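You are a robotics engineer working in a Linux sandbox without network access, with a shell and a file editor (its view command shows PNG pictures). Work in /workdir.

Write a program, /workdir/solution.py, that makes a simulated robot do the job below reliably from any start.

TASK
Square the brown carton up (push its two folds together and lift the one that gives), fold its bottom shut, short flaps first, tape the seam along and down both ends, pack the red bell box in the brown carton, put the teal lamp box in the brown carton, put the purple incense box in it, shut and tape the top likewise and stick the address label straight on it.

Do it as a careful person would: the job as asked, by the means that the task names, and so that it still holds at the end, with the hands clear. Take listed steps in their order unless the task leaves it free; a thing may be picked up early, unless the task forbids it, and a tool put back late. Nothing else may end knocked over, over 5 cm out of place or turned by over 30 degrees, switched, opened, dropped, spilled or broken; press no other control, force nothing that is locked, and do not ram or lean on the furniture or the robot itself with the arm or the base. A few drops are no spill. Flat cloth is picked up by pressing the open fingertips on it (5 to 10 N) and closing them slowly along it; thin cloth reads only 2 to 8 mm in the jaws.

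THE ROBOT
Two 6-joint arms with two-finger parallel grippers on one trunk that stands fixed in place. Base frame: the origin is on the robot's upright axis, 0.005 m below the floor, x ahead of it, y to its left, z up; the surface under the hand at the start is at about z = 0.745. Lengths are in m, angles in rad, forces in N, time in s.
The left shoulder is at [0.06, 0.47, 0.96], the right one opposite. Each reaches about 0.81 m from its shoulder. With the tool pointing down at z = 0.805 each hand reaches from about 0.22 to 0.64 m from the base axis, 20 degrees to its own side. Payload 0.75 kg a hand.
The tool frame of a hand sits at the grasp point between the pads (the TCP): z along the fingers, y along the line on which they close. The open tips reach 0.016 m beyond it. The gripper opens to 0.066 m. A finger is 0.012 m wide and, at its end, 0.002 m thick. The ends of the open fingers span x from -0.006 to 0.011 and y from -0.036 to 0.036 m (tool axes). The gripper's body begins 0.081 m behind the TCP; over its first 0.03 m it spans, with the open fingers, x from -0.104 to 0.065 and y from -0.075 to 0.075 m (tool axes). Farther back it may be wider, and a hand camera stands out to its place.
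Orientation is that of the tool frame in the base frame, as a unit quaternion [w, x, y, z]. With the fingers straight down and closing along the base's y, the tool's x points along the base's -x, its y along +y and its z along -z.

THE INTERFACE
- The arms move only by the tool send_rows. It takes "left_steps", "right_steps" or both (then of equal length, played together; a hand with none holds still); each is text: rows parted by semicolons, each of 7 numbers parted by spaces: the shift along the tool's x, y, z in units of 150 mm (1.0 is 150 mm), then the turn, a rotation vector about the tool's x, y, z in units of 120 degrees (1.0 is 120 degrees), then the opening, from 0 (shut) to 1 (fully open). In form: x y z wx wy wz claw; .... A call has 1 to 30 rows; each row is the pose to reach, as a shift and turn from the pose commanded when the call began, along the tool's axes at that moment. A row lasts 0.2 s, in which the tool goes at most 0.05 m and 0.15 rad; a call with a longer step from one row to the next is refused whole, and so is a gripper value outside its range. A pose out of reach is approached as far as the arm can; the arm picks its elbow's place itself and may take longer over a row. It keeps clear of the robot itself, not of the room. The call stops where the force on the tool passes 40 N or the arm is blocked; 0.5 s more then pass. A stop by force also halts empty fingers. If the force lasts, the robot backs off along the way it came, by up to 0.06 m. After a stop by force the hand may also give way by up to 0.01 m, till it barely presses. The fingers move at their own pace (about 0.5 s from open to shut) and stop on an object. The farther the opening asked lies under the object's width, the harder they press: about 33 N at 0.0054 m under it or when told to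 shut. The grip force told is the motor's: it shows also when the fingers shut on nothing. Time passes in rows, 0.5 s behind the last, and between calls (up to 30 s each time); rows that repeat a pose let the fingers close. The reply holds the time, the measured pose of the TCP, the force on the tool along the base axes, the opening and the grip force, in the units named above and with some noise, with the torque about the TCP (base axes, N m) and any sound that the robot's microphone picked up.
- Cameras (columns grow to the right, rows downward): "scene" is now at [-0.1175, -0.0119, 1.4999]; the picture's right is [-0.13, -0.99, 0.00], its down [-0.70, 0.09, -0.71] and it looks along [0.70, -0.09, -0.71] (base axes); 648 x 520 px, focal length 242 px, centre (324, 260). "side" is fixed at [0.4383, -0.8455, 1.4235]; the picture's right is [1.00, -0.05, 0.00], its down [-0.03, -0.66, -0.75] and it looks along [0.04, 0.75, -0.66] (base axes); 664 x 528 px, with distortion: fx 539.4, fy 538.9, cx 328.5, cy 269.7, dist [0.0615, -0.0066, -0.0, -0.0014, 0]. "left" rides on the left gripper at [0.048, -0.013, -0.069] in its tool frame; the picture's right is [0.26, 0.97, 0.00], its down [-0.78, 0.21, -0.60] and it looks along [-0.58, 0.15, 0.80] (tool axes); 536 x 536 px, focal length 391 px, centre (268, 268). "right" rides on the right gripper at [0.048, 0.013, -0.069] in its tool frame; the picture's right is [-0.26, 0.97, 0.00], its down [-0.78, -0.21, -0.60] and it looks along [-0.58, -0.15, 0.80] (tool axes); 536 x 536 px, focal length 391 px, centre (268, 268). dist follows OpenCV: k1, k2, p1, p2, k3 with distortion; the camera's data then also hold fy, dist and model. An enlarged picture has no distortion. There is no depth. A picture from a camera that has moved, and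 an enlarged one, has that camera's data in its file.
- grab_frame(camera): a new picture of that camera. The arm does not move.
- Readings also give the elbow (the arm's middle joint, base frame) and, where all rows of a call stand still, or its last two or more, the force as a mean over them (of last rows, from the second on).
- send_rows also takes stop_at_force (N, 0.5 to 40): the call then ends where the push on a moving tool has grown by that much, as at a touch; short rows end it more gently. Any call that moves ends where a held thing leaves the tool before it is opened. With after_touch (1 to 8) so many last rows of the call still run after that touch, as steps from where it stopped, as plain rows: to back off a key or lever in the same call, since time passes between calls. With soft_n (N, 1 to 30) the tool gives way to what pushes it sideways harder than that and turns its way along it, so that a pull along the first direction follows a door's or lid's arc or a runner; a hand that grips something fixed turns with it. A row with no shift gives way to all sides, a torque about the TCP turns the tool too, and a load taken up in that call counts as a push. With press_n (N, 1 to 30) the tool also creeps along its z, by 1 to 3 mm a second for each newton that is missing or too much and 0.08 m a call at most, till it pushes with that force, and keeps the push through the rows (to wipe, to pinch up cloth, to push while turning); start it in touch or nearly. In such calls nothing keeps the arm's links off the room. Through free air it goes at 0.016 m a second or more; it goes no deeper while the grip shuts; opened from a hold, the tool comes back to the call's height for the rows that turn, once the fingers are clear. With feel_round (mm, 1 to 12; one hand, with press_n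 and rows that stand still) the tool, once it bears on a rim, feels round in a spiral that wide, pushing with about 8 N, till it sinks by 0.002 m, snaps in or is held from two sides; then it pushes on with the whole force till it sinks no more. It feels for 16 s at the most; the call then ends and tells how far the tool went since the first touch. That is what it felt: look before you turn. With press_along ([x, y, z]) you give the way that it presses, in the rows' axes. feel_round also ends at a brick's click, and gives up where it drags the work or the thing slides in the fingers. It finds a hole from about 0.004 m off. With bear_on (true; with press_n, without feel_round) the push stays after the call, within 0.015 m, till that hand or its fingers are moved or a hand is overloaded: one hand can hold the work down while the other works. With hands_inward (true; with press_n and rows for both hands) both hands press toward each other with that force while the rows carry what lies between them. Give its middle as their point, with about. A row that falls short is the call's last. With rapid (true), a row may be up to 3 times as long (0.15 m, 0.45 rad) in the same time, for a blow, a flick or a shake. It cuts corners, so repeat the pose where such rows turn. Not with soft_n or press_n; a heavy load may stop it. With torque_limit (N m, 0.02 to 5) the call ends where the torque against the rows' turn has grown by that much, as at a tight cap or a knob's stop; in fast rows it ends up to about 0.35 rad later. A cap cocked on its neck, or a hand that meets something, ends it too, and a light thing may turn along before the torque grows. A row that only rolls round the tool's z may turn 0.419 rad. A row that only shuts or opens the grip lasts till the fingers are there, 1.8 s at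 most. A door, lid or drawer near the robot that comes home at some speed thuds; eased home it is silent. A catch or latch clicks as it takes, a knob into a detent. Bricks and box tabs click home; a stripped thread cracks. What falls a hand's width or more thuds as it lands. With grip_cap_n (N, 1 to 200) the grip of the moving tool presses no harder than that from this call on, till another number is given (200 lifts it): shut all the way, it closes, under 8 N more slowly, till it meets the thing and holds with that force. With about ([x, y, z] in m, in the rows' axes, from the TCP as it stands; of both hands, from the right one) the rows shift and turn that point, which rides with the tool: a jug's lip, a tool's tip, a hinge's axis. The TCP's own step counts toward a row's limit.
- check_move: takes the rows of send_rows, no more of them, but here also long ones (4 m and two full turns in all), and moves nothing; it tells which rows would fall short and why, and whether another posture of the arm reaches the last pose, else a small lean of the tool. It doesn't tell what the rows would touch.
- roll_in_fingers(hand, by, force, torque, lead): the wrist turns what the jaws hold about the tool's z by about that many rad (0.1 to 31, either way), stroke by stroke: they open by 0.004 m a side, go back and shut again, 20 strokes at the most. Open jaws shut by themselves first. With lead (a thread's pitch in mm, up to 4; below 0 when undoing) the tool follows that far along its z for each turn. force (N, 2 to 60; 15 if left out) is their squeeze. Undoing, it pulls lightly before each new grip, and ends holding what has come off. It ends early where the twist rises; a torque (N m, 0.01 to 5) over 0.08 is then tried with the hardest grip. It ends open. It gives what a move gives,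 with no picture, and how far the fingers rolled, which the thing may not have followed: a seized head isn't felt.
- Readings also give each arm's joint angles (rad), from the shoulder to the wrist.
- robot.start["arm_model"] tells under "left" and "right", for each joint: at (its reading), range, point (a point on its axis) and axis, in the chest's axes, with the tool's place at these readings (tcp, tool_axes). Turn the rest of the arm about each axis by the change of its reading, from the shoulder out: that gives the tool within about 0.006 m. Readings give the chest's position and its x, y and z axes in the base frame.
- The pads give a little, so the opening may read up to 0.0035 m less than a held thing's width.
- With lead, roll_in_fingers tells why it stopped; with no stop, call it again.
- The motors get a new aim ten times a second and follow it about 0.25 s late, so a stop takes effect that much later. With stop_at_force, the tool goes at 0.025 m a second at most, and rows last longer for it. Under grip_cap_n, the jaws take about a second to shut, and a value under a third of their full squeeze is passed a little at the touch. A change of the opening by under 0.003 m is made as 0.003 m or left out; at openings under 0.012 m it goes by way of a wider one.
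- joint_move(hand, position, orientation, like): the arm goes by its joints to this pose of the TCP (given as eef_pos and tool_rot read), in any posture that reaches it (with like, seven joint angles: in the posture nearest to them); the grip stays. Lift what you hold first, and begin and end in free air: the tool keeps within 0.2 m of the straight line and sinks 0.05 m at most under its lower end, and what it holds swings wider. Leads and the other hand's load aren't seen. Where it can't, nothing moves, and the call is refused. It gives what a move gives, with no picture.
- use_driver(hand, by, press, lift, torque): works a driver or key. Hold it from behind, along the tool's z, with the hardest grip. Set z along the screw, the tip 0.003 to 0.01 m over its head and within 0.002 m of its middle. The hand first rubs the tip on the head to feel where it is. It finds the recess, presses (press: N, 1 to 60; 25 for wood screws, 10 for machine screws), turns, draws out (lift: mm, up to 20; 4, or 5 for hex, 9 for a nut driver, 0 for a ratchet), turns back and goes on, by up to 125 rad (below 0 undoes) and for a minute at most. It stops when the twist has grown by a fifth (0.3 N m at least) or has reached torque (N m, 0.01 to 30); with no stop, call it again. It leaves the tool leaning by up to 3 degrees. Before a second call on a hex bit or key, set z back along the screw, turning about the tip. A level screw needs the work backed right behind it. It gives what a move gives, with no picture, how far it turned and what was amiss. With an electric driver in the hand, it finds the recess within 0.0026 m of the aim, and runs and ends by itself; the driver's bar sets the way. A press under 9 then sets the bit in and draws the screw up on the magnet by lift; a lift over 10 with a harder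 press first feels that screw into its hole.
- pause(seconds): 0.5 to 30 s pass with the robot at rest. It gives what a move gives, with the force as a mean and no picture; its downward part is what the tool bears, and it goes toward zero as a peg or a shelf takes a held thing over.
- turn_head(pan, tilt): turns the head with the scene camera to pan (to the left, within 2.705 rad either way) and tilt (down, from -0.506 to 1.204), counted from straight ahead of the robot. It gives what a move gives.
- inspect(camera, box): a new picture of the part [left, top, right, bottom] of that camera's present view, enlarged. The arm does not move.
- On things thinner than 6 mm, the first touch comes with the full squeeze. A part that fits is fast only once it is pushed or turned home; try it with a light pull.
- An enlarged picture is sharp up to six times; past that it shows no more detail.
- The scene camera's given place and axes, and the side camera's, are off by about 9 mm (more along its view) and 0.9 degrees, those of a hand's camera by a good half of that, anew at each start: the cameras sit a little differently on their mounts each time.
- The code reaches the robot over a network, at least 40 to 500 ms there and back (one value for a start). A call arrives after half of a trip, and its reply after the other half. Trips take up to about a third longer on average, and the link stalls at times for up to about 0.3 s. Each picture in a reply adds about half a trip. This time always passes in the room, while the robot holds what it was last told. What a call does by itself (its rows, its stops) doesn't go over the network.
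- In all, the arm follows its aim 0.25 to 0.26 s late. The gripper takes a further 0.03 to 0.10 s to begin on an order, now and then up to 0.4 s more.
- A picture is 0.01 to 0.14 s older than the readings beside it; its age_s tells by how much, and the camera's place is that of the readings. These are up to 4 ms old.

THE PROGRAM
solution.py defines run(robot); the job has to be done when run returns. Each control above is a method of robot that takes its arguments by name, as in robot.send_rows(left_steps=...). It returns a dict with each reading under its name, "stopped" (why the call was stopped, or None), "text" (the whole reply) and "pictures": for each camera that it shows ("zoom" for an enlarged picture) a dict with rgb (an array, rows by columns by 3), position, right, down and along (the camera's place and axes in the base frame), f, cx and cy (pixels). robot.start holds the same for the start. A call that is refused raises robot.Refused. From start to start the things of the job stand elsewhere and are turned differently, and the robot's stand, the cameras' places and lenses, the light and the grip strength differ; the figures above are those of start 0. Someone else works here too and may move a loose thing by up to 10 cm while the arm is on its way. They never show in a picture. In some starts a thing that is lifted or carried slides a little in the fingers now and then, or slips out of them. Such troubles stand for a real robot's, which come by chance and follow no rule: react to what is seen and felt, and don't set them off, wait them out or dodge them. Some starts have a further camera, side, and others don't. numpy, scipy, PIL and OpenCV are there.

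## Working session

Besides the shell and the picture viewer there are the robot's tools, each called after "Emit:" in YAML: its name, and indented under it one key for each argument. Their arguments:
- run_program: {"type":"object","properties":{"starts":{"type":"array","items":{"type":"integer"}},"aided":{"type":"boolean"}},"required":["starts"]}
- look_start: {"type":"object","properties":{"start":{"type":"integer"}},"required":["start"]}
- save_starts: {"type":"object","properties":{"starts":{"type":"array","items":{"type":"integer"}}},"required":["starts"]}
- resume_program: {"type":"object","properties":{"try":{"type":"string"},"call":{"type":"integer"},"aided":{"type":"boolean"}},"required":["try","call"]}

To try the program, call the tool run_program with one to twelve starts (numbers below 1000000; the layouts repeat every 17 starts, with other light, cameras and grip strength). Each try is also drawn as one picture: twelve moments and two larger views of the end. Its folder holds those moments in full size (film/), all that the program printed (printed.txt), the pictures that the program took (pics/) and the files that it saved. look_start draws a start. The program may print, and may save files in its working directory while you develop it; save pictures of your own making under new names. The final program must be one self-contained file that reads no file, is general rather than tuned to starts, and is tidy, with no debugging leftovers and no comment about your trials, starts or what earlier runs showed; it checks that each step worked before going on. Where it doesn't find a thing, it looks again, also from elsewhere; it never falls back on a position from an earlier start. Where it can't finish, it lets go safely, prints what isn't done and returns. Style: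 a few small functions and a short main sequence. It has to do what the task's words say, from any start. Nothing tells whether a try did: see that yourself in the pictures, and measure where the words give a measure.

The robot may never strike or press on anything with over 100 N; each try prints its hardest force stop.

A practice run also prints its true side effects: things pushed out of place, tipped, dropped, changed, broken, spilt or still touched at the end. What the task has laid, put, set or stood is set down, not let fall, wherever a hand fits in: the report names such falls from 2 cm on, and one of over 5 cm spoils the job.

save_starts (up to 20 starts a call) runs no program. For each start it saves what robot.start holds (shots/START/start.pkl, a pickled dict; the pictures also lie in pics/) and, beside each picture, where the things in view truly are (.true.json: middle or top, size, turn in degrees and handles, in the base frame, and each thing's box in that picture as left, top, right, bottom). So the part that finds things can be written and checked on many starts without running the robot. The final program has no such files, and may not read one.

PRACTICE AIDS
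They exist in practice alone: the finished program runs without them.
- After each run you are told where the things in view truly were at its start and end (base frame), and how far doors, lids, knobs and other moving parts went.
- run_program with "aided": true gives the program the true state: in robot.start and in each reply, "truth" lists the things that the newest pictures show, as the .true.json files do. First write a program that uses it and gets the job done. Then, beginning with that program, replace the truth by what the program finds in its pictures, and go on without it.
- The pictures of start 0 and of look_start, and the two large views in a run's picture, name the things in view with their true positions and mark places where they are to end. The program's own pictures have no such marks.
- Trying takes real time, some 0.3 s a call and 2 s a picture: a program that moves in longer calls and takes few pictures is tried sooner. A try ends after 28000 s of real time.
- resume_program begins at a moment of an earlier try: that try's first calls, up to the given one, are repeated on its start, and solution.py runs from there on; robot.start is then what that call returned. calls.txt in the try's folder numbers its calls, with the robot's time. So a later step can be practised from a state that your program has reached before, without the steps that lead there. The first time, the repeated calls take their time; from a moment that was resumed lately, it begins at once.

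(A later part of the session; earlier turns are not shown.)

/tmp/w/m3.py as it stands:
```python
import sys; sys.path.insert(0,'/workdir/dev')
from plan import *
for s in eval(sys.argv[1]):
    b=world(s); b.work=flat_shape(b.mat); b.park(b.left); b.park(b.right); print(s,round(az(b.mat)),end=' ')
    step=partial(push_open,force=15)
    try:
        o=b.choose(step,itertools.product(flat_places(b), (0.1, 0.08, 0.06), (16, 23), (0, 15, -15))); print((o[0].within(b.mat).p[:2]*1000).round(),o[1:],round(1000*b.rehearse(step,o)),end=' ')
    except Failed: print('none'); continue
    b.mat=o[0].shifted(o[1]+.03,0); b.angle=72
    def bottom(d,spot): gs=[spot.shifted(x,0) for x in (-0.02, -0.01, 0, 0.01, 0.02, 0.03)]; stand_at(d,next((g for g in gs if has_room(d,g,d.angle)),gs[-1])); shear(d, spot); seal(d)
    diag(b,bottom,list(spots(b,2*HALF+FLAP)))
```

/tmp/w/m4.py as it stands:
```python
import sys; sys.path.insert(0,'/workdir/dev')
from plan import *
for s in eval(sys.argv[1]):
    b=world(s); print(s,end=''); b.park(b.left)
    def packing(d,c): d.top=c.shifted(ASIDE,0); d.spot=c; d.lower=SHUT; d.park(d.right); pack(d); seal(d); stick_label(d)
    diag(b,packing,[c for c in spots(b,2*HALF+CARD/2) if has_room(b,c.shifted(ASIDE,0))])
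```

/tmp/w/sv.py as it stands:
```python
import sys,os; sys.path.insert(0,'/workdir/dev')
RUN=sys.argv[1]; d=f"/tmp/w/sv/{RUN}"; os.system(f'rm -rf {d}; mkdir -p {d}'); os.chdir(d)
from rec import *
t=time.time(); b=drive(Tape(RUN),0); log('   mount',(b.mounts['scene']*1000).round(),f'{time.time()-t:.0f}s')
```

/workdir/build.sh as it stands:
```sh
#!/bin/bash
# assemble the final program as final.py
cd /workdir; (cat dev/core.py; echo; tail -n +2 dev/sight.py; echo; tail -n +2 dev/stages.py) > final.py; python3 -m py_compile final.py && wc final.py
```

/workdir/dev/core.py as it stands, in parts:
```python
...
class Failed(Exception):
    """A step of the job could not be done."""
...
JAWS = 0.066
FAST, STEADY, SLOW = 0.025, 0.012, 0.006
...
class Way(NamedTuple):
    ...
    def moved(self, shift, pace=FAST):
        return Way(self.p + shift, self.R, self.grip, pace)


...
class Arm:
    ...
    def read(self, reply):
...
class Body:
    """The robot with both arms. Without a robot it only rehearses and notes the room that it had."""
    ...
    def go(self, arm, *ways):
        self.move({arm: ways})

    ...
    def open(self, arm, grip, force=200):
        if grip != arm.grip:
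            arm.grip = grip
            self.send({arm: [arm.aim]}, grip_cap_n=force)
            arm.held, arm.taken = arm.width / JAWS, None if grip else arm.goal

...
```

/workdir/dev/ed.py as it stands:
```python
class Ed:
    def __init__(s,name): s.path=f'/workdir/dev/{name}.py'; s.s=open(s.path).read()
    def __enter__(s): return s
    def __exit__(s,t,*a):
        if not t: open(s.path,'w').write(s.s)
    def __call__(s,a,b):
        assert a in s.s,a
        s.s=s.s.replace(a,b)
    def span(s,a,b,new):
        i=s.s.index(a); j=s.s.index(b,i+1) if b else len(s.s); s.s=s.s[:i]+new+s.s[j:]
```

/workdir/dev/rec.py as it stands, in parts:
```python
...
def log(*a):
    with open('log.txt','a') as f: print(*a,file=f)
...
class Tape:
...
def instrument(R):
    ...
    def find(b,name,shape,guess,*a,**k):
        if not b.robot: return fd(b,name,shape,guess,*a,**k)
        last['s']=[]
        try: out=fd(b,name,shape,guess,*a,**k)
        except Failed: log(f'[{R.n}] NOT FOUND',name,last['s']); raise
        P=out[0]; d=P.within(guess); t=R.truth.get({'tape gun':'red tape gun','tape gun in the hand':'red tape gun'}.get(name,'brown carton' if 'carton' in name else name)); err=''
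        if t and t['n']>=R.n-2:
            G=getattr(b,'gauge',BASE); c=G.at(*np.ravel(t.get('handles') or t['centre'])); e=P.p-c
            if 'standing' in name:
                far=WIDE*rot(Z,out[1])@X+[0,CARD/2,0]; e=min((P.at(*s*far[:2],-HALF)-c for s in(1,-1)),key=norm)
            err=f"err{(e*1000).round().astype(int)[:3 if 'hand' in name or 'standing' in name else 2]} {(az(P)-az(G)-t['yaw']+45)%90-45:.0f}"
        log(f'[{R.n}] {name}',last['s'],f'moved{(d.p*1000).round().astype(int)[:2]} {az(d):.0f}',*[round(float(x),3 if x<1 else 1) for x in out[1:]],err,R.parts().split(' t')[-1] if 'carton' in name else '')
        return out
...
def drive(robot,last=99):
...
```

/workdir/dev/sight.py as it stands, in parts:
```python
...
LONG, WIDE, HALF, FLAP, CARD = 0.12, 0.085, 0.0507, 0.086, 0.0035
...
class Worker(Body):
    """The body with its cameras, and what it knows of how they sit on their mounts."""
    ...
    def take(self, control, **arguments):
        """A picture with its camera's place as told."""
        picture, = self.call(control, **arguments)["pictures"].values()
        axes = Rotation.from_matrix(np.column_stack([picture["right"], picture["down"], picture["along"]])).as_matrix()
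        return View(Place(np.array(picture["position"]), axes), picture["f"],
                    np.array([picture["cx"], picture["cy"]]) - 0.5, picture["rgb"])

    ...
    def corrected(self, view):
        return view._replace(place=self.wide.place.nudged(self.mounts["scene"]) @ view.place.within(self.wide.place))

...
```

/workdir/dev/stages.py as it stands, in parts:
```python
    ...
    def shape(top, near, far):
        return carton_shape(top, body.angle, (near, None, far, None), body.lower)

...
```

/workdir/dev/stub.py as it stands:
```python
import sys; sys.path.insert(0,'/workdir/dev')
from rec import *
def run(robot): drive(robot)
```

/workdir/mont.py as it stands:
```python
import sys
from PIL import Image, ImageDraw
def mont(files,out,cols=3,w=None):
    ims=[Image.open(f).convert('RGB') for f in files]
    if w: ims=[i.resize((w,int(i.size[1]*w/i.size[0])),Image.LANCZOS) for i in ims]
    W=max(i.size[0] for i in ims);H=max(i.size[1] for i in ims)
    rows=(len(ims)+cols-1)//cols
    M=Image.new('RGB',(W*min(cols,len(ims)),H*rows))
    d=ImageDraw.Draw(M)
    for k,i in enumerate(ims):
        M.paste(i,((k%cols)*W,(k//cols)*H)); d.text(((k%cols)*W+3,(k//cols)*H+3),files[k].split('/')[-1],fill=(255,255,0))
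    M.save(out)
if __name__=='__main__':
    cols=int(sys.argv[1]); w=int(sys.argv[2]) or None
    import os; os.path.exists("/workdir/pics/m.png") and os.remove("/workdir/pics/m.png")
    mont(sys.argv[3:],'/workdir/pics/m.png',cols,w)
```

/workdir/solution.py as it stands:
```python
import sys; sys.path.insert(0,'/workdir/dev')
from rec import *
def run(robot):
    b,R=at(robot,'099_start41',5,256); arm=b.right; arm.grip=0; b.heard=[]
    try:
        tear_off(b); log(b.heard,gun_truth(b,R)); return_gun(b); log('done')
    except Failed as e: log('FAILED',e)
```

```bash
cd /workdir && python3 - <<'E'
import sys; sys.path.insert(0,'dev')
from ed import Ed
with Ed('stages') as e:
    e("min(1, (width + 0.014) / JAWS), SLOW)","min(1, (width + 0.014 + twist / 2500) / JAWS), SLOW)")
    e("""    if body.robot and arm.width < 0.025:
        grasps.remove(grasp)
        raise Failed(f"the {item.name} is not in the hand")
    body.go(arm, *ways[2:])
""","""    for carrying in ([], [way for way in ways if not way.grip]):
        body.go(arm, *carrying)
        if body.robot and arm.width < 0.03:
            grasps.remove(grasp)
            raise Failed(f"the {item.name} is not in the hand")
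    body.go(arm, *[way for way in ways[2:] if way.grip])
""")
E
sed -n '1,14p;28,360p' dev/sight.py
```

```text
from core import *

# ---------------------------------------------------------------- shapes of the things, as lists of blocks

# The carton: half its inner length and width, half a wall's height, a flap's length, the card.
LONG, WIDE, HALF, FLAP, CARD = 0.12, 0.085, 0.0507, 0.086, 0.0035
END, SIDE = LONG + CARD / 2, WIDE + CARD / 2
OPEN, SHUT, FOLDED = (0,) * 4, (90,) * 4, (90, None, 90, None)
# The order board's thickness, and the label's place on it.
BOARD, LABEL = 0.012, (0, -0.096, 0.087)
# In the gun's axes (from the middle of its handle: toward the roller, toward the roll, up as it lies).
ROLL, ROLLER, ROLLER_RADIUS = np.array([0.131, 0.0255, 0]), np.array([0.234, -0.033, 0]), 0.0125


def standing(place, length, width, height):
    return place.block((-length / 2, -width / 2, 0), (length / 2, width / 2, height))


def ring(place, radius):
    return [place.turned(Z, angle).block((-0.004, radius, 0), (0.004, radius, 0)) for angle in range(0, 360, 20)]


def carton_shape(top, angle=90, upper=OPEN, lower=OPEN):
    """top is the middle of the opening, angle that of the near left corner. Flaps count near, right, far, left."""
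    blocks, slant = [], WIDE * rot(Z, angle) @ X
    for k, (middle, heading) in enumerate([(-slant, 0), (LONG * X, angle), (slant, 180), (-LONG * X, 180 + angle)]):
        wall = top.shifted(*middle[:2], -HALF, heading).shifted(0, -CARD / 2)
        half, hinge = (WIDE, HALF - 0.004) if k % 2 else (LONG, HALF)
        blocks.append(wall.block((-half, -CARD / 2, -hinge), (half, CARD / 2, hinge)))
        for end, fold in ((1, upper[k]), (-1, lower[k])):
            if fold is not None:
                flap = wall.shifted(0, 0, end * hinge).turned(X, end * (90 - fold))
                blocks.append(flap.block((0.003 - half, 0, -CARD / 2), (half - 0.003, FLAP, CARD / 2)))
    return blocks


def mouth(mat, angle):
    """The near opening of the carton that lies on its side. mat is the table under the lowest wall's middle."""
    rise = WIDE * rot(Y, -angle) @ X
    return mat.shifted(rise[0], -HALF, CARD + rise[2]).turned(X, 90)


def lying_shape(mat, angle, lower=OPEN):
    return carton_shape(mouth(mat, angle), angle, OPEN, lower)


def flat_shape(mat):
    return lying_shape(mat, 2)


def item_shape(item, place, height):
    """An item that stands on the side which makes it most nearly this high."""
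    height, *others = sorted(item.size, key=lambda side: abs(side - height))
    return [standing(place, max(others), min(others), height)]


def label_shape(label):
    return [standing(label, 0.076, 0.114, 0)]


def feeder_shape(label):
    return [*label_shape(label), standing(label.shifted(0, 0.026, -0.075), 0.118, 0.116, 0.074)]


def board_shape(board):
    return [standing(board, 0.2, 0.32, BOARD), *feeder_shape(board.shifted(*LABEL))]


def gun_shape(gun):
    face = gun.shifted(*ROLL + 0.024 * Z)
    return [gun.block((-0.058, -0.01, -0.015), (0.058, 0.01, 0.015)), *ring(face, 0.0542), *ring(face, 0.0382),
            *ring(gun.shifted(*ROLLER + 0.027 * Z), ROLLER_RADIUS)]


# ---------------------------------------------------------------- sight

class View(NamedTuple):
    """A picture with its camera: place (axes right, down, along), focal length and centre."""
    place: Place
    f: float
    centre: np.ndarray
    rgb: np.ndarray
    heed: np.ndarray = np.float32(1)

    def pixels(self, points):
        seen = (points - self.place.p) @ self.place.R
        return self.centre + self.f * seen[..., :2] / np.maximum(seen[..., 2:], 0.01)

    def scale(self, point):
        """Pixels to a metre at a point."""
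        return self.f / max((point - self.place.p) @ self.place.R[:, 2], 0.05)

    def slopes(self, blur):
        """The colours' change from pixel to pixel, across and down, as a share of the brightness there."""
        soft = cv2.GaussianBlur(self.rgb.astype(np.float32), (0, 0), blur)
        light = cv2.GaussianBlur(soft.sum(axis=2), (0, 0), 20)[..., None] + 40
        return [self.heed * slope / light for slope in np.gradient(soft, axis=(1, 0))]

    def only(self, hue):
        """This view without fine light print, in which only the edges of what has this hue count."""
        plain = cv2.morphologyEx(self.rgb, cv2.MORPH_OPEN, np.ones((7, 7)))
        hsv = cv2.cvtColor(cv2.blur(plain, (3, 3)).astype(np.float32), cv2.COLOR_RGB2HSV)
        mask = (np.abs((hsv[..., 0] - hue + 180) % 360 - 180) < (14 if hue > 340 else 40)) & (hsv[..., 1] > 0.35)
        mask = cv2.medianBlur((mask & (hsv[..., 2] > 20)).astype(np.float32), 5)
        return self._replace(rgb=plain, heed=cv2.dilate(mask, np.ones((21, 21)))[..., None])


def outline(view, blocks, hiders):
    """Points on the blocks' edges that the camera sees, with the edges' normals in the picture and their blocks."""
    spots = []
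    for k, (_, _, half) in enumerate(blocks):
        for along, corner in itertools.product(range(3), [(0, 1, 1), (0, 1, -1), (0, -1, 1), (0, -1, -1)]):
            count = int(half[along] / 0.003)
            spots += [(k, along, *np.roll(np.r_[(2 * n + 1) / count - 1, corner[1:]], along) * half) for n in range(count)]
    spots = np.unique(spots, axis=0)
    owners, along, spots = spots[:, 0].astype(int), spots[:, 1].astype(int), spots[:, 2:]
    points = on_blocks(blocks, owners, spots)
    middles, axes, halves = map(np.array, zip(*blocks, *hiders))
    inside = np.einsum("nbi,bij->nbj", points[:, None] - middles, axes)
    toward = np.einsum("ni,bij->nbj", view.place.p - points, axes) + 1e-9
    hull = np.sign(toward) * (halves - 0.0002)
    hidden = np.maximum(((-hull - inside) / toward).max(axis=2), 0) < np.minimum(((hull - inside) / toward).min(axis=2), 1)
    joined = (np.abs(inside) < halves + 0.0002).all(axis=2)[:, :len(blocks)].sum(axis=1) > 1
    pixels = view.pixels(points)
    normals = unit(view.pixels(points + 0.001 * axes[owners, :, along]) - pixels)[:, ::-1] * [1, -1]
    shown = ~hidden.any(axis=1) & ~joined & ((pixels > 3) & (pixels < np.array(view.rgb.shape[1::-1]) - 4)).all(axis=1)
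    return owners[shown], spots[shown], normals[shown]


def on_blocks(blocks, owners, spots):
    middles, axes, _ = map(np.array, zip(*blocks))
    return middles[owners] + np.einsum("nij,nj->ni", axes[owners], spots)


class Edges:
    """The picture's edges next to a shape's outline, looked for about reach metres to both sides."""

    def __init__(self, view, blocks, hiders, reach):
        owners, spots, normals = outline(view, blocks, hiders)
        if len(spots) < 20:
            raise Failed("a thing is hidden from the camera")
        points = on_blocks(blocks, owners, spots)
        steps = np.linspace(-2.5, 2.5, 101)
        self.width = max(reach * view.scale(points.mean(axis=0)), 1.0)
        lines = view.pixels(points)[:, None] + self.width * steps[:, None] * normals[:, None]
        across, down = (cv2.remap(slope, lines.astype(np.float32), None, cv2.INTER_CUBIC)
                        for slope in view.slopes(0.8 + self.width / 10))
        strength = norm(across * normals[:, None, :1] + down * normals[:, None, 1:])
        peaks = (strength > 0.003) & (strength >= np.roll(strength, 1, 1)) & (strength >= np.roll(strength, -1, 1))
        appeal = peaks * np.sqrt(strength) * np.exp(-steps ** 2 / 2) * (np.abs(steps) < 2.4)
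        found = appeal.any(axis=1)
        self.sought, self.owners, self.spots, self.normals = len(spots), owners[found], spots[found], normals[found]
        self.pixels, self.strength = (values[found, appeal[found].argmax(axis=1)] for values in (lines, strength))

    def misfit(self, view, blocks):
        """How far each edge lies from the outline, in widths of the search."""
        off = view.pixels(on_blocks(blocks, self.owners, self.spots)) - self.pixels
        return (off * self.normals).sum(axis=1) / self.width


def search(view, shape, guess, reach, yaw, forms):
    """The place and form, on a grid round a guess, at which a shape's outline meets most edges."""
    scale = view.scale(guess.p)
    across, down = view.slopes(max(1.0, 0.0012 * scale))
    spread = np.ones((1 + 2 * round(0.0015 * scale),) * 2)
    planes = np.array([np.pad(cv2.dilate(np.tanh(norm(across * np.cos(a) + down * np.sin(a)) * scale / 30), spread), 1)
                       for a in np.arange(8) * np.pi / 8])
    steps = np.arange(-reach, reach + 0.002, 0.004)
    shifts = np.array([(u, v, 0) for u in steps for v in steps])
    best = (-1, guess, forms[0])
    for form in forms:
        blocks = shape(guess, *form)
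        owners, spots, normals = outline(view, blocks, [])
        some = slice(None, None, 1 + len(spots) // 250)
        points = (on_blocks(blocks, owners[some], spots[some]) - guess.p) @ guess.R
        angles = np.arctan2(normals[some, 1], normals[some, 0])
        for turned in np.linspace(-yaw, yaw, 3 + 2 * int(2.5 * yaw * norm(points).max())) if len(points) else []:
            pixels = view.pixels(guess.p + (points @ rot(Z, turned).T + shifts[:, None]) @ guess.R.T)
            columns, rows = np.clip(pixels + 1.5, 0, np.array(planes.shape[:0:-1]) - 1).astype(int).T
            scores = planes[np.round((angles - np.radians(turned)) * 8 / np.pi).astype(int)[:, None] % 8, rows, columns].mean(axis=0)
            scores *= 1 if form is forms[0] else 0.93
            if scores.max() > best[0]:
                best = scores.max(), guess.shifted(*shifts[scores.argmax()], turned), form
    return best[1:]


def refine(view, shape, place, form, hiders, free):
    """Fit a shape's place, in the free ones of its six ways, and its form to the picture's edges."""
    def changed(x):
        return place.nudged(x[:len(free)] @ np.eye(6)[list(free)]), *(form + 100 * x[len(free):])

    x = np.zeros(len(free) + len(form))
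    for reach in (0.006, 0.006, 0.003, 0.0015, 0.001) if len(free) > 3 else (0.003, 0.0015, 0.001):
        edges = Edges(view, shape(*changed(x)), hiders, reach)
        x = least_squares(lambda x: np.r_[edges.misfit(view, shape(*changed(x))), x], x, loss="cauchy", f_scale=0.5).x
    share = (np.abs(edges.misfit(view, shape(*changed(x)))) < 1) @ np.minimum(edges.strength / 0.012, 1) / edges.sought
    return changed(x), share, edges


class Worker(Body):
    """The body with its cameras, and what it knows of how they sit on their mounts."""

    def __init__(self, robot):
        super().__init__(robot)
        self.mounts = {camera: np.zeros(6) for camera in ("scene", "left", "right")}
        self.recover([])
        self.call("turn_head", pan=-0.2, tilt=0.9)
        self.wide = self.take("grab_frame", camera="scene")
        self.lenses = {arm.name: self.take("grab_frame", camera=arm.name).place.within(arm.told) for arm in self.arms}

    def take(self, control, **arguments):
        """A picture with its camera's place as told."""
        picture, = self.call(control, **arguments)["pictures"].values()
        axes = Rotation.from_matrix(np.column_stack([picture["right"], picture["down"], picture["along"]])).as_matrix()
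        return View(Place(np.array(picture["position"]), axes), picture["f"],
                    np.array([picture["cx"], picture["cy"]]) - 0.5, picture["rgb"])

    def lens(self, arm, q):
        """Where a hand's camera truly is at these readings of the joints."""
        return Place(*arm.chain(q + arm.offsets)[:2]) @ self.lenses[arm.name].nudged(self.mounts[arm.name])

    def corrected(self, view):
        return view._replace(place=self.wide.place.nudged(self.mounts["scene"]) @ view.place.within(self.wide.place))

    def zoom(self, blocks, margin):
        """An enlarged picture of some blocks from the head."""
        corners = [middle + axes @ ((half + margin) * signs) for middle, axes, half in blocks
                   for signs in itertools.product((-1, 1), repeat=3)]
        pixels, size = self.wide.pixels(np.array(corners)), np.array(self.wide.rgb.shape[1::-1])
        half = size / 2 * np.clip((np.ptp(pixels, axis=0) / size).max(), 0.15, 1)
        middle = np.clip((pixels.min(axis=0) + pixels.max(axis=0)) / 2, half, size - half)
        return self.corrected(self.take("inspect", camera="scene", box=np.r_[middle - half, middle + half].astype(int).tolist()))

    def peek(self, arm, blocks, _):
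        """A picture from a hand's camera, which goes over the blocks for it if that hand is free."""
        before, free = arm.target, arm.grip > 0 and not arm.push.any()
        for q in self.viewpoints(arm, blocks[0][0], int(free)):
            self.swing(arm, q)
        view = self.take("grab_frame", camera=arm.name)._replace(place=self.lens(arm, arm.q))
        if free:
            self.swing(arm, before)
        return view

    def viewpoints(self, arm, target, count):
        """Joint angles, far apart from each other, at which a hand's camera looks at a point."""
        chance, hand, found = np.random.default_rng(1), BASE.within(self.lenses[arm.name]), []
        for _ in range(500):
            sight = rot(Z, chance.uniform(0, 360)) @ rot(X, chance.uniform(0, 45)) @ -Z
            p, R = Place(target - chance.uniform(0.33, 0.44) * sight, frame(sight, X)).turned(Z, chance.uniform(0, 360)) @ hand
            q = arm.posture([Way(p, R, 1)])[None]
            if arm.room(p[None], R[None], q) > 0.02 and self.gaps(arm, q) > 0.06 and abs(q[0, 4]) > 0.3:
                found.append(q[0])
        chosen, weights = [arm.target], np.array([3, 3, 3, 1, 2, 0.7])
        for _ in range(min(count, len(found))):
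            chosen.append(max(found, key=lambda q: norm(weights * (chosen - q)).min()))
        return sorted(chosen[1:], key=lambda q: q[5])

    def fit(self, view, shape, guess, reach, yaw, forms=((),), free=range(6)):
        """A shape's place and form near a guess, the share of its outline that the picture bears out, and the edges."""
        balls = [ball for arm in self.arms for centres, radii in [arm.balls(arm.q[None] + arm.offsets, loaded=False)]
                 for ball in zip(centres[0], radii)]
        hiders = [block for name, block in self.blocks.items() if name in ("platform", "feeder", *ITEMS)]
        hiders += [(centre, np.eye(3), np.full(3, 0.8 * radius)) for centre, radius in balls
                   if (centre - view.place.p) @ view.place.R[:, 2] > 1.5 * radius]
        fit = refine(view, shape, *search(view, shape, guess, reach, yaw, forms), hiders, free)
        if len(free) == 3 and fit[1] < 0.85:
            with suppress(Failed):
                unmoved = refine(view, shape, guess, forms[0], hiders, free)
                doubt = 0.1 if norm(fit[0][0].p - guess.p) > 0.025 else 0
                fit = unmoved if unmoved[1] > max(0.55, fit[1] - doubt) else fit
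        return fit

    def sees(self, shape, guess, reach, yaw):
        """Whether a shape is plainly to be seen at a place."""
        return not self.robot or self.fit(self.zoom(shape(guess), reach), shape, guess, reach, yaw, free=(0, 1, 5))[1] > 0.7

    def find(self, name, shape, guess, reach, yaw, forms=((),), hue=None, free=(0, 1, 5)):
        """A thing's place and form. Where it is not near the guess, look farther round, then from the hands."""
        if not self.robot:
            return guess, *forms[0]
        blocks, fits = [block for form in forms for block in shape(guess, *form)], {0: None}
        for more, look in enumerate([self.zoom, self.zoom, partial(self.peek, self.right), partial(self.peek, self.left)]):
            reach, yaw = (max(reach, 0.12), max(yaw, 30)) if more else (reach, yaw)
            with suppress(Failed):
                view = look(blocks, 0.7 * reach)
                found, share, _ = self.fit(view.only(hue) if hue else view, shape, guess, reach, yaw, forms, free)
                fits[share] = found
            if max(fits) > (0.52 if more else 0.62):
                return fits[max(fits)]
        raise Failed(f"the {name} is not to be seen")


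# ---------------------------------------------------------------- calibration

def fit_flat(body, view, mat):
    """The share and edges of the flat carton in a picture whose camera may be off, most of all along its view."""
    fits = [body.fit(view, flat_shape, mat.shifted(0, 0, height), 0.06, 9) for height in np.linspace(-0.04, 0.04, 9)]
    return max(fits, key=lambda fit: fit[1])[1:]


def sightings(body, arm, mat):
    """The flat carton's edges as a hand's camera sees them from several sides."""
    for q in body.viewpoints(arm, mat.at(WIDE, 0), 9):
        body.swing(arm, q)
        view = body.take("grab_frame", camera=arm.name)
        with suppress(Failed):
            share, edges = fit_flat(body, view, mat)
            if share > 0.45:
                yield arm, arm.q, view, edges
    body.park(arm)


def calibrate(body, mat):
    """Find the arms' offsets, the cameras' mounts and the carton's place that make all its pictures agree."""
    overview = body.zoom(flat_shape(mat), 0.02)
    seen = [*sightings(body, body.right, mat), *sightings(body, body.left, mat)]
    body.check(len(seen) >= 14, "the hands' cameras do not see the carton")
    spreads = np.array([[0.01, 0.01, 0.01, 0.05, 0.05, 0.05]] * 2 + [[0.005, 0.005, 0.001] * 2]
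                       + [[0.005] * 3 + [0.006] * 3] * 2 + [[0.008] * 3 + [0.012] * 3, [1, 1, 1, 0, 0, 1]])

    def adopt(x):
        body.left.offsets, body.right.offsets, stands, *mounts, change = x.reshape(-1, 6) * spreads
        body.left.stand, body.right.stand = stands.reshape(2, 3)
        body.mounts = dict(zip(("left", "right", "scene"), mounts))
        views = [view._replace(place=body.lens(arm, q)) for arm, q, view, _ in seen]
        return views + [body.corrected(overview)], flat_shape(mat.nudged(change))

    def misfits(x):
        views, blocks = adopt(x)
        return np.concatenate([found.misfit(view, blocks) for found, view in zip(edges, views)])

    x, edges = np.zeros(spreads.size), [found for *_, found in seen + [fit_flat(body, overview, mat)]]
    for slack, reach in [(20, None), (3, None), (0.5, 0.002), (0.5, 0.001), (0.5, None)]:
        x = least_squares(lambda x: np.r_[slack * np.arctan(misfits(x) / slack), 2 * x], x, ftol=1e-4).x
        views, blocks = adopt(x)
        edges = [Edges(view, blocks, [], reach) for view in views] if reach else edges
    body.check(np.median(np.abs(misfits(x))) < 0.6 and np.abs(x).max() < 5, "the cameras disagree about the carton")
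    for arm in body.arms:
        arm.halt()
        body.settle(arm)
    return mat.nudged(x[-6:] * spreads[-1])
```

```bash
cd /workdir && cut -c1-170 runs/099_start50/log.txt | head -22; ls runs/099_start50/p | head -30 | tr '\n' ' '; cat /tmp/w/cal.py
```

```text
== 0 survey call 6 t=3
[11] teal lamp box [0.71] moved[ 52 -51] -4 0.06 err[ -7 -23] 1 
[12] order board [0.72] moved[-3 17] -2  
[21] flat carton [0.38, 0.42, 0.6] moved[-16 -23] 4 err[ 10 -11] 2 0 
   gauge [ 3.6 -1.7 -0.9] 0.08 [-2. -1. -1.] [ 6. -2.  1.]
[93] order board [0.56, 0.59] moved[-15 -29] -0  
[94] red bell box [0.68] moved[-47 -40] 0 0.075 err[-24  -7] -1 
[95] teal lamp box [0.66] moved[ 51 -42] 0 0.06 err[-29  -4] -1 
[96] purple incense box [0.64] moved[ 4 -3] -2 0.036 err[-73  -6] -2 
[105] tape gun [0.48, 0.48, 0.76] moved[ 54 -63] 4 err[1 4] -1 
== 1 square call 106 t=377
   chose push_open [0.1, 16, 15] room 12 cpu 8
[114] lying carton [0.64] moved[ -2 -10] -0 0.3 err[-10   1] -0 0 lw=2
[121] lying carton [0.56, 0.56] moved[ -4 -11] 1 0.282 err[-23   6] 1 0 lw=2
[128] lying carton [0.6, 0.67] moved[ 6 -2] -1 -0.214 err[-27   2] -1 0 lw=2
[136] lying carton [0.59, 0.59] moved[ 0 -1] -0 -0.657 err[-28   2] -1 0 lw=2
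[153] lying carton [0.65] moved[47 -5] 1 72.0 err[-34   4] -1 0 lw=71
== 2 set_square call 154 t=522
   chose work_at (array([ 0.27, -0.04]), 24, 'az', -72) room -2 cpu 5
[155] lying carton [0.66] moved[-1  0] 0 71.7 err[-34   5] -1 0 lw=71
   chose stand_up [-0.05, 14] room -2 cpu 0
[160] stand_up:179:  right hand out of reach, approached as far as the arm can: row 11 (row 11: the arm would meet the robot's body; short by 0.005 m and 0.052 rad)
011.png 012.png 013.png 014.png 021.png 092.png 093.png 094.png 095.png 096.png 097.png 098.png 105.png 114.png 120.png 121.png 127.png 128.png 135.png 136.png 153.png 155.png 168.png 169.png 176.png 195.png 196.png 203.png 208.png import sys,os; sys.path.insert(0,'/workdir/dev')
from rec import *
import inspect
src=inspect.getsource(sight.calibrate).replace("    for arm in body.arms:\n        arm.halt()","    global DBG; DBG=locals()\n    for arm in body.arms:\n        arm.halt()"); exec(src,sight.__dict__)
class Done(Exception): pass
def cal(b,mat): sight.calibrate(b,mat); raise Done
stages.calibrate=cal
for run in sys.argv[1:]:
    T=Tape(run); b=Worker(T)
    try: survey(b)
    except Done: pass
    D=sight.DBG; print(run); print(D['x'].reshape(-1,6).round(1)[:6].tolist())
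    print(' '.join(f"{len(e.pixels)}/{e.sought}:{np.median(abs(e.misfit(v,D['blocks']))):.2f}" for e,v in zip(D['edges'],D['views'])))
    for i,v in enumerate(D['views']): draw(v,D['blocks'],[],f'/tmp/w/cal/{run}_{i:02d}.png')
```

```bash
cd /workdir && OMP_NUM_THREADS=1 python3 /tmp/w/cal.py 099_start50 && python3 mont.py 2 600 $(ls /tmp/w/cal/099_start50_* | tail -1) runs/099_start50/p/093.png
```

```text
099_start50
[[0.5, 0.7, -0.9, -0.2, -0.2, -1.5], [-0.4, 0.7, 0.1, 0.3, -0.0, 0.8], [-0.5, -0.2, -0.9, 1.1, -0.5, 1.0], [-0.0, -1.3, 2.0, 0.5, 0.5, 0.1], [-0.7, 0.2, -0.3, 0.4, 0.4, 0.5], [-0.8, 1.6, -0.1, -1.8, -0.6, 2.6]]
359/363:0.32 375/377:0.34 478/488:0.37 481/486:0.29 401/402:0.48 393/402:0.47 442/442:0.55 466/466:0.48 319/323:0.51 252/279:0.15 311/453:0.22 314/326:0.19 404/416:0.28 341/357:0.23 406/409:0.16 354/399:0.37 397/434:0.25 315/319:0.16 423/513:0.82
```

View /workdir/pics/m.png

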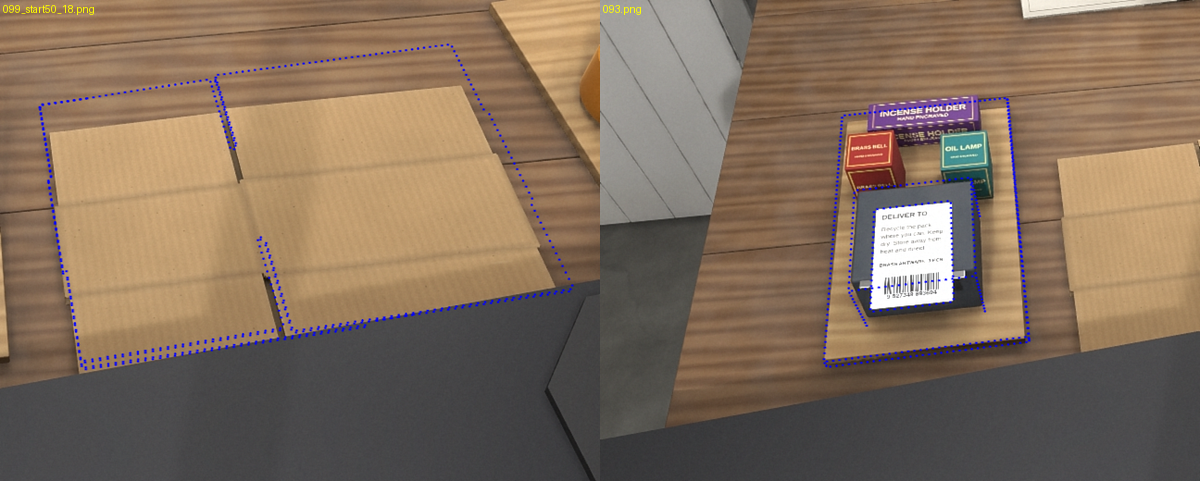

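```bash
cd /workdir && python3 - <<'E'
import sys; sys.path.insert(0,'dev')
from ed import Ed
with Ed('sight') as e:
    e("heed=cv2.dilate(mask, np.ones((21, 21)))[..., None])\n","""heed=self.heed * cv2.dilate(mask, np.ones((21, 21)))[..., None])

    def beyond(self, point):
        \"\"\"This view, in which only the edges count that show beyond a point's line across the robot's front.\"\"\"
        normal = np.cross(point - self.place.p, Y) @ self.place.R
        side = (np.indices(self.rgb.shape[1::-1]).T - self.centre) @ normal[:2] + self.f * normal[2]
        return self._replace(heed=side[..., None] > 0)
""")
    e('''        """An enlarged picture of some blocks from the head."""''','''        """An enlarged picture of some blocks from the head, short of the platform's edge."""''')
    e('''        return self.corrected(self.take("inspect", camera="scene", box=np.r_[middle - half, middle + half].astype(int).tolist()))''',
      '''        view = self.take("inspect", camera="scene", box=np.r_[middle - half, middle + half].astype(int).tolist())
        return self.corrected(view).beyond(BASE.at(0.183 if self.mounts["scene"].any() else 0.197, 0, 0.833))''')
E
cat /tmp/w/sv.sh; export OMP_NUM_THREADS=1; (/tmp/w/sv.sh 099_start50 099_start49 2>&1 | cut -c1-150)
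```

```text
#!/bin/bash
cd /workdir; export OMP_NUM_THREADS=1; echo "$@" | tr ' ' '\n' | xargs -P2 -n1 python3 /tmp/w/sv.py
for r in "$@"; do echo -n "## ${r:4} "; grep -v "^==" /tmp/w/sv/$r/log.txt | sed 's/  */ /g; s/moved\[[^]]*\] -\?[0-9]*//; s/^\[[0-9]*\] //; s/ box//; s/ 0.0[0-9]* err/ /; s/order //; s/ bell//; s/ lamp//; s/ incense//; s/ carton//; s/tape //; s/err//' | grep -v gauge | sed 's/  */ /g' | cut -c1-60 | tr '\n' '|'; echo; done
## start50 teal [0.71] [ -7 -23] 1 |board [0.72] |flat [0.59, 0.61] [ 10 -24] -0 0 |FAILED Failed('the right hand does not get to its work') che| moun
## start49 teal [0.86] [-15 -8] 1 |board [0.68] |flat [0.67] [-6 -8] 2 0 |board [0.86] |red [0.93] [-1 0] 1 |teal [0.95] [-1 0] 1 |purple [0.97] [-2 1
```

```bash
cd /workdir && cat /tmp/w/sv.py; ls -d runs/09[0-9]_* | tr '\n' ' '
```

```text
import sys,os; sys.path.insert(0,'/workdir/dev')
RUN=sys.argv[1]; d=f"/tmp/w/sv/{RUN}"; os.system(f'rm -rf {d}; mkdir -p {d}'); os.chdir(d)
from rec import *
t=time.time(); b=drive(Tape(RUN),0); log('   mount',(b.mounts['scene']*1000).round(),f'{time.time()-t:.0f}s')
runs/090_start34 runs/091_start36 runs/092_start35 runs/092_start36 runs/092_start40 runs/092_start45 runs/093_start45 runs/094_start35 runs/094_start36 runs/094_start40 runs/094_start45 runs/094_start46 runs/095_start36 runs/096_start35 runs/096_start37 runs/096_start39 runs/096_start40 runs/096_start45 runs/096_start46 runs/097_start35 runs/097_start37 runs/097_start41 runs/097_start42 runs/097_start43 runs/097_start44 runs/097_start45 runs/098_start45 runs/099_start37 runs/099_start41 runs/099_start42 runs/099_start45 runs/099_start47 runs/099_start48 runs/099_start49 runs/099_start50 
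```

```bash
cd /workdir && cat > /tmp/w/sv.py <<'E'
import sys,os; sys.path.insert(0,'/workdir/dev')
RUN=sys.argv[1]; d=f"/tmp/w/sv/{RUN}"; os.system(f'rm -rf {d}; mkdir -p {d}'); os.chdir(d)
from rec import *
T=Tape(RUN); ends=[int(l[1:l.index(']')]) for l in open(f'/workdir/runs/{RUN}/log.txt') if ' moved[' in l]
fd=Worker.find
def find(b,*a,**k):
    out=fd(b,*a,**k); T.i=ends.pop(0); return out
Worker.find=find; Body.check=lambda s,h,t: h or log('   CHECK',t)
t=time.time(); b=drive(T,0)
E
sed -i 's/cut -c1-60/cut -c1-40/' /tmp/w/sv.sh; /tmp/w/sv.sh 099_start50 099_start48 099_start47 099_start45 099_start42 099_start41 099_start37 097_start43 2>&1 | cut -c1-230
```

```text
Still running in the background as job /tmp/bash_jobs.1000/73508e0fba31 (pid 16830).
```

```bash
cat /tmp/bash_jobs.1000/73508e0fba31/stdout
```

```text
## start50 teal [0.71] [ -7 -23] 1 |board [0.72] |flat [0.59, 0.61] [ 10 -24] -0 0 | CHECK the left hand does not get to its| CHECK the left hand does not get to its|board [0.8] |red [0.85] [ 0 -1] 1 |teal [0.96] [-1 0] 1 |purple 
## start48 teal [0.8] [ 8 10] 2 |board [0.79] |flat [0.8] [20 8] 1 0 |board [0.83] |red [0.96] [-3 0] 0 |teal [0.95] [-2 1] 0 |purple [0.96] [-2 1] -0 |gun [0.88] [ 3 -1] 0 |
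## start47 teal [0.8] [-11 9] 1 |board [0.86] |flat [0.85] [-4 10] -0 0 |board [0.83] |red [0.92] [-1 -1] 0 |teal [0.96] [-1 -1] 0 |purple [0.96] [-1 -1] -0 |gun [0.8] [ 1 -1] 1 |
## start45 teal [0.71] [25 1] -1 |board [0.81] |flat [0.75] [6 0] 1 0 |board [0.84] |red [0.9] [-1 1] 0 |teal [0.95] [-1 1] 0 |purple [0.9] [0 1] 0 |gun [0.84] [0 0] 1 |
## start42 teal [0.77] [3 9] -0 |board [0.84] |flat [0.66] [4 8] -0 0 |board [0.86] |red [0.9] [-3 0] 0 |teal [0.95] [-1 1] -0 |purple [0.91] [-3 0] 0 |gun [0.9] [2 0] 0 |
## start41 teal [0.71] [-14 -1] 2 |board [0.89] |flat [0.65] [7 4] 1 0 |board [0.77] |red [0.95] [-3 -1] 1 |teal [0.97] [-2 0] 0 |purple [0.87] [-3 0] 0 |gun [0.92] [2 0] 0 |
## start37 teal [0.8] [-8 -5] 1 |board [0.58, 0.69] |flat [0.55, 0.57] [ 2 -7] 2 0 |board [0.85] |red [0.95] [ 0 -1] -0 |teal [0.98] [ 0 -1] 0 |purple [0.97] [ 0 -1] -0 |gun [0.89] [0 0] 0 |
## start43 teal [0.77] [-8 -6] 1 |board [0.58, 0.59] |flat [0.55, 0.59] [ 13 -10] -0 0 |board [0.73] |red [0.98] [-4 0] 0 |teal [0.93] [-2 1] 1 |purple [0.97] [-3 2] 0 |gun [0.79] [ 4 -2] 1 |
```

```bash
cd /workdir && cp dev/stub.py solution.py && ./build.sh && OMP_NUM_THREADS=1 python3 /tmp/w/m3.py "[0]" | cut -c1-250 && OMP_NUM_THREADS=1 python3 /tmp/w/m4.py "[13]" | cut -c1-250; cat odd.sh
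```

```text
 1543  9256 75069 final.py
0 -82 [10.  0.] (0.1, 16, 0) 13 
13
#!/bin/bash
# odd.sh RUNPREFIX: only the unusual lines of the logs
cd /workdir; python3 - "$@" <<'P'
import sys,glob,re
for d in sorted(glob.glob(f'runs/{sys.argv[1]}*')):
    print('##',d[5:]); steps=[]
    for l in open(d+'/log.txt'):
        l=re.sub(r' +',' ',l.strip()).replace('; the commanded pose is now the measured one','').replace(' (the readings are from after the stop)','').replace('the force on the tool passed its limit at ','').replace('[ ','[').replace(', approached as far as the arm can','')
        if l.startswith('=='): steps.append(l.split()[1]+':'+l.split()[-2]); continue
        if 'overbend' in l and 'held thing' in l or ' rips ' in l or l.endswith('heard: snap') or l.startswith('gauge'): continue
        m=re.search(r'room (-?\d+)',l)
        if m and int(m[1])>=2: continue
        m=re.search(r'\] [a-z ]+ \[([\d., ]+)\] moved\[(.*?)\] (\S+)',l)
        if m:
            e=re.search(r'err\[(.*?)\]',l); big=max(abs(int(x)) for x in m[2].split())>15 or abs(int(m[3]))>5+9*('hand' in l)
            if float(m[1].split(',')[0])>.6 and not(e and max(abs(int(x)) for x in e[1].split())>4) and not(big and len(steps)>2 and 'box' not in l): continue
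        print(re.sub(r' [bflr][bt]f=(89|90|91)','',l).replace(' carton','')[:210 if 'FAILED' in l else 130])
    print(*steps)
PTraceback (most recent call last):
  File "/tmp/w/m3.py", line 11, in <module>
    diag(b,bottom,list(spots(b,2*HALF+FLAP)))
    ~~~~^^^^^^^^^^^^^^^^^^^^^^^^^^^^^^^^^^^^^
  File "/workdir/dev/plan.py", line 54, in diag
    ds=[]; b.rehearse(lambda d,c:(ds.append(d),job(d,c)),c); r=sorted((round(1000*v),k) for k,v in ds[0].rec.items()) or [(30,'')]; out.append((r[0][0],tag,r))
           ~~~~~~~~~~^^^^^^^^^^^^^^^^^^^^^^^^^^^^^^^^^^^^^^
  File "/workdir/dev/core.py", line 302, in rehearse
    step(double, *arguments)
    ~~~~^^^^^^^^^^^^^^^^^^^^
  File "/workdir/dev/plan.py", line 54, in <lambda>
    ds=[]; b.rehearse(lambda d,c:(ds.append(d),job(d,c)),c); r=sorted((round(1000*v),k) for k,v in ds[0].rec.items()) or [(30,'')]; out.append((r[0][0],tag,r))
                                               ~~~^^^^^
  File "/tmp/w/m3.py", line 10, in bottom
    def bottom(d,spot): gs=[spot.shifted(x,0) for x in (-0.02, -0.01, 0, 0.01, 0.02, 0.03)]; stand_at(d,next((g for g in gs if has_room(d,g,d.angle)),gs[-1])); shear(d, spot); seal(d)
                                                                                             ~~~~~~~~^^^^^^^^^^^^^^^^^^^^^^^^^^^^^^^^^^^^^^^^^^^^^^^^^^^^^^^^^
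  File "/workdir/dev/stages.py", line 187, in stand_at
    body.best(stand_up, itertools.product([goal], (0, 0.05, -0.05), (14, 28, -15, 38, -30)))
    ~~~~~~~~~^^^^^^^^^^^^^^^^^^^^^^^^^^^^^^^^^^^^^^^^^^^^^^^^^^^^^^^^^^^^^^^^^^^^^^^^^^^^^^^
  File "/workdir/dev/core.py", line 320, in best
    return step(self, self.choose(step, options, ample))
                      ~~~~~~~~~~~^^^^^^^^^^^^^^^^^^^^^^
TypeError: choose() takes 3 positional arguments but 4 were given
Traceback (most recent call last):
  File "/tmp/w/m4.py", line 6, in <module>
    diag(b,packing,[c for c in spots(b,2*HALF+CARD/2) if has_room(b,c.shifted(ASIDE,0))])
    ~~~~^^^^^^^^^^^^^^^^^^^^^^^^^^^^^^^^^^^^^^^^^^^^^^^^^^^^^^^^^^^^^^^^^^^^^^^^^^^^^^^^^
  File "/workdir/dev/plan.py", line 54, in diag
    ds=[]; b.rehearse(lambda d,c:(ds.append(d),job(d,c)),c); r=sorted((round(1000*v),k) for k,v in ds[0].rec.items()) or [(30,'')]; out.append((r[0][0],tag,r))
           ~~~~~~~~~~^^^^^^^^^^^^^^^^^^^^^^^^^^^^^^^^^^^^^^
  File "/workdir/dev/core.py", line 302, in rehearse
    step(double, *arguments)
    ~~~~^^^^^^^^^^^^^^^^^^^^
  File "/workdir/dev/plan.py", line 54, in <lambda>
    ds=[]; b.rehearse(lambda d,c:(ds.append(d),job(d,c)),c); r=sorted((round(1000*v),k) for k,v in ds[0].rec.items()) or [(30,'')]; out.append((r[0][0],tag,r))
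                                               ~~~^^^^^
  File "/tmp/w/m4.py", line 5, in packing
    def packing(d,c): d.top=c.shifted(ASIDE,0); d.spot=c; d.lower=SHUT; d.park(d.right); pack(d); seal(d); stick_label(d)
                                                                                                  ~~~~^^^
  File "/workdir/dev/stages.py", line 529, in seal
    step(body)
    ~~~~^^^^^^
  File "/workdir/dev/stages.py", line 336, in fold_flaps
    on_far = body.best(lambda body, pitch: fold_long(body, top, body.right, pitch, 80), (34, 28, 40, 45))
  File "/workdir/dev/core.py", line 320, in best
    return step(self, self.choose(step, options, ample))
                      ~~~~~~~~~~~^^^^^^^^^^^^^^^^^^^^^^
TypeError: choose() takes 3 positional arguments but 4 were given
```

```bash
cd /workdir && sed -i -E 's/def choose\((\w+),(\w+),(\w+)\)/def choose(\1,\2,\3,ample=0)/' dev/plan.py && python3 - <<'E'
s=open('/workdir/dev/rec.py').read()
s=s.replace("far=WIDE*rot(Z,out[1])@X","far=WIDE*rot(Z,out[1] if len(out)<3 else b.angle)@X")
open('/workdir/dev/rec.py','w').write(s)
E
OMP_NUM_THREADS=1 python3 /tmp/w/m3.py "[0]" | cut -c1-250 && OMP_NUM_THREADS=1 python3 /tmp/w/m4.py "[13]" | cut -c1-250
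```

```text
0 -82 [10.  0.] (0.1, 16, 0) 13    bottom 1/1 0s [ 0.27  -0.065] az-68  roll:428r arm 13
13   packing 28/54 59s [ 0.295 -0.04 ] az-76  peel_label:632l platform 4; roll:428r arm 5
```

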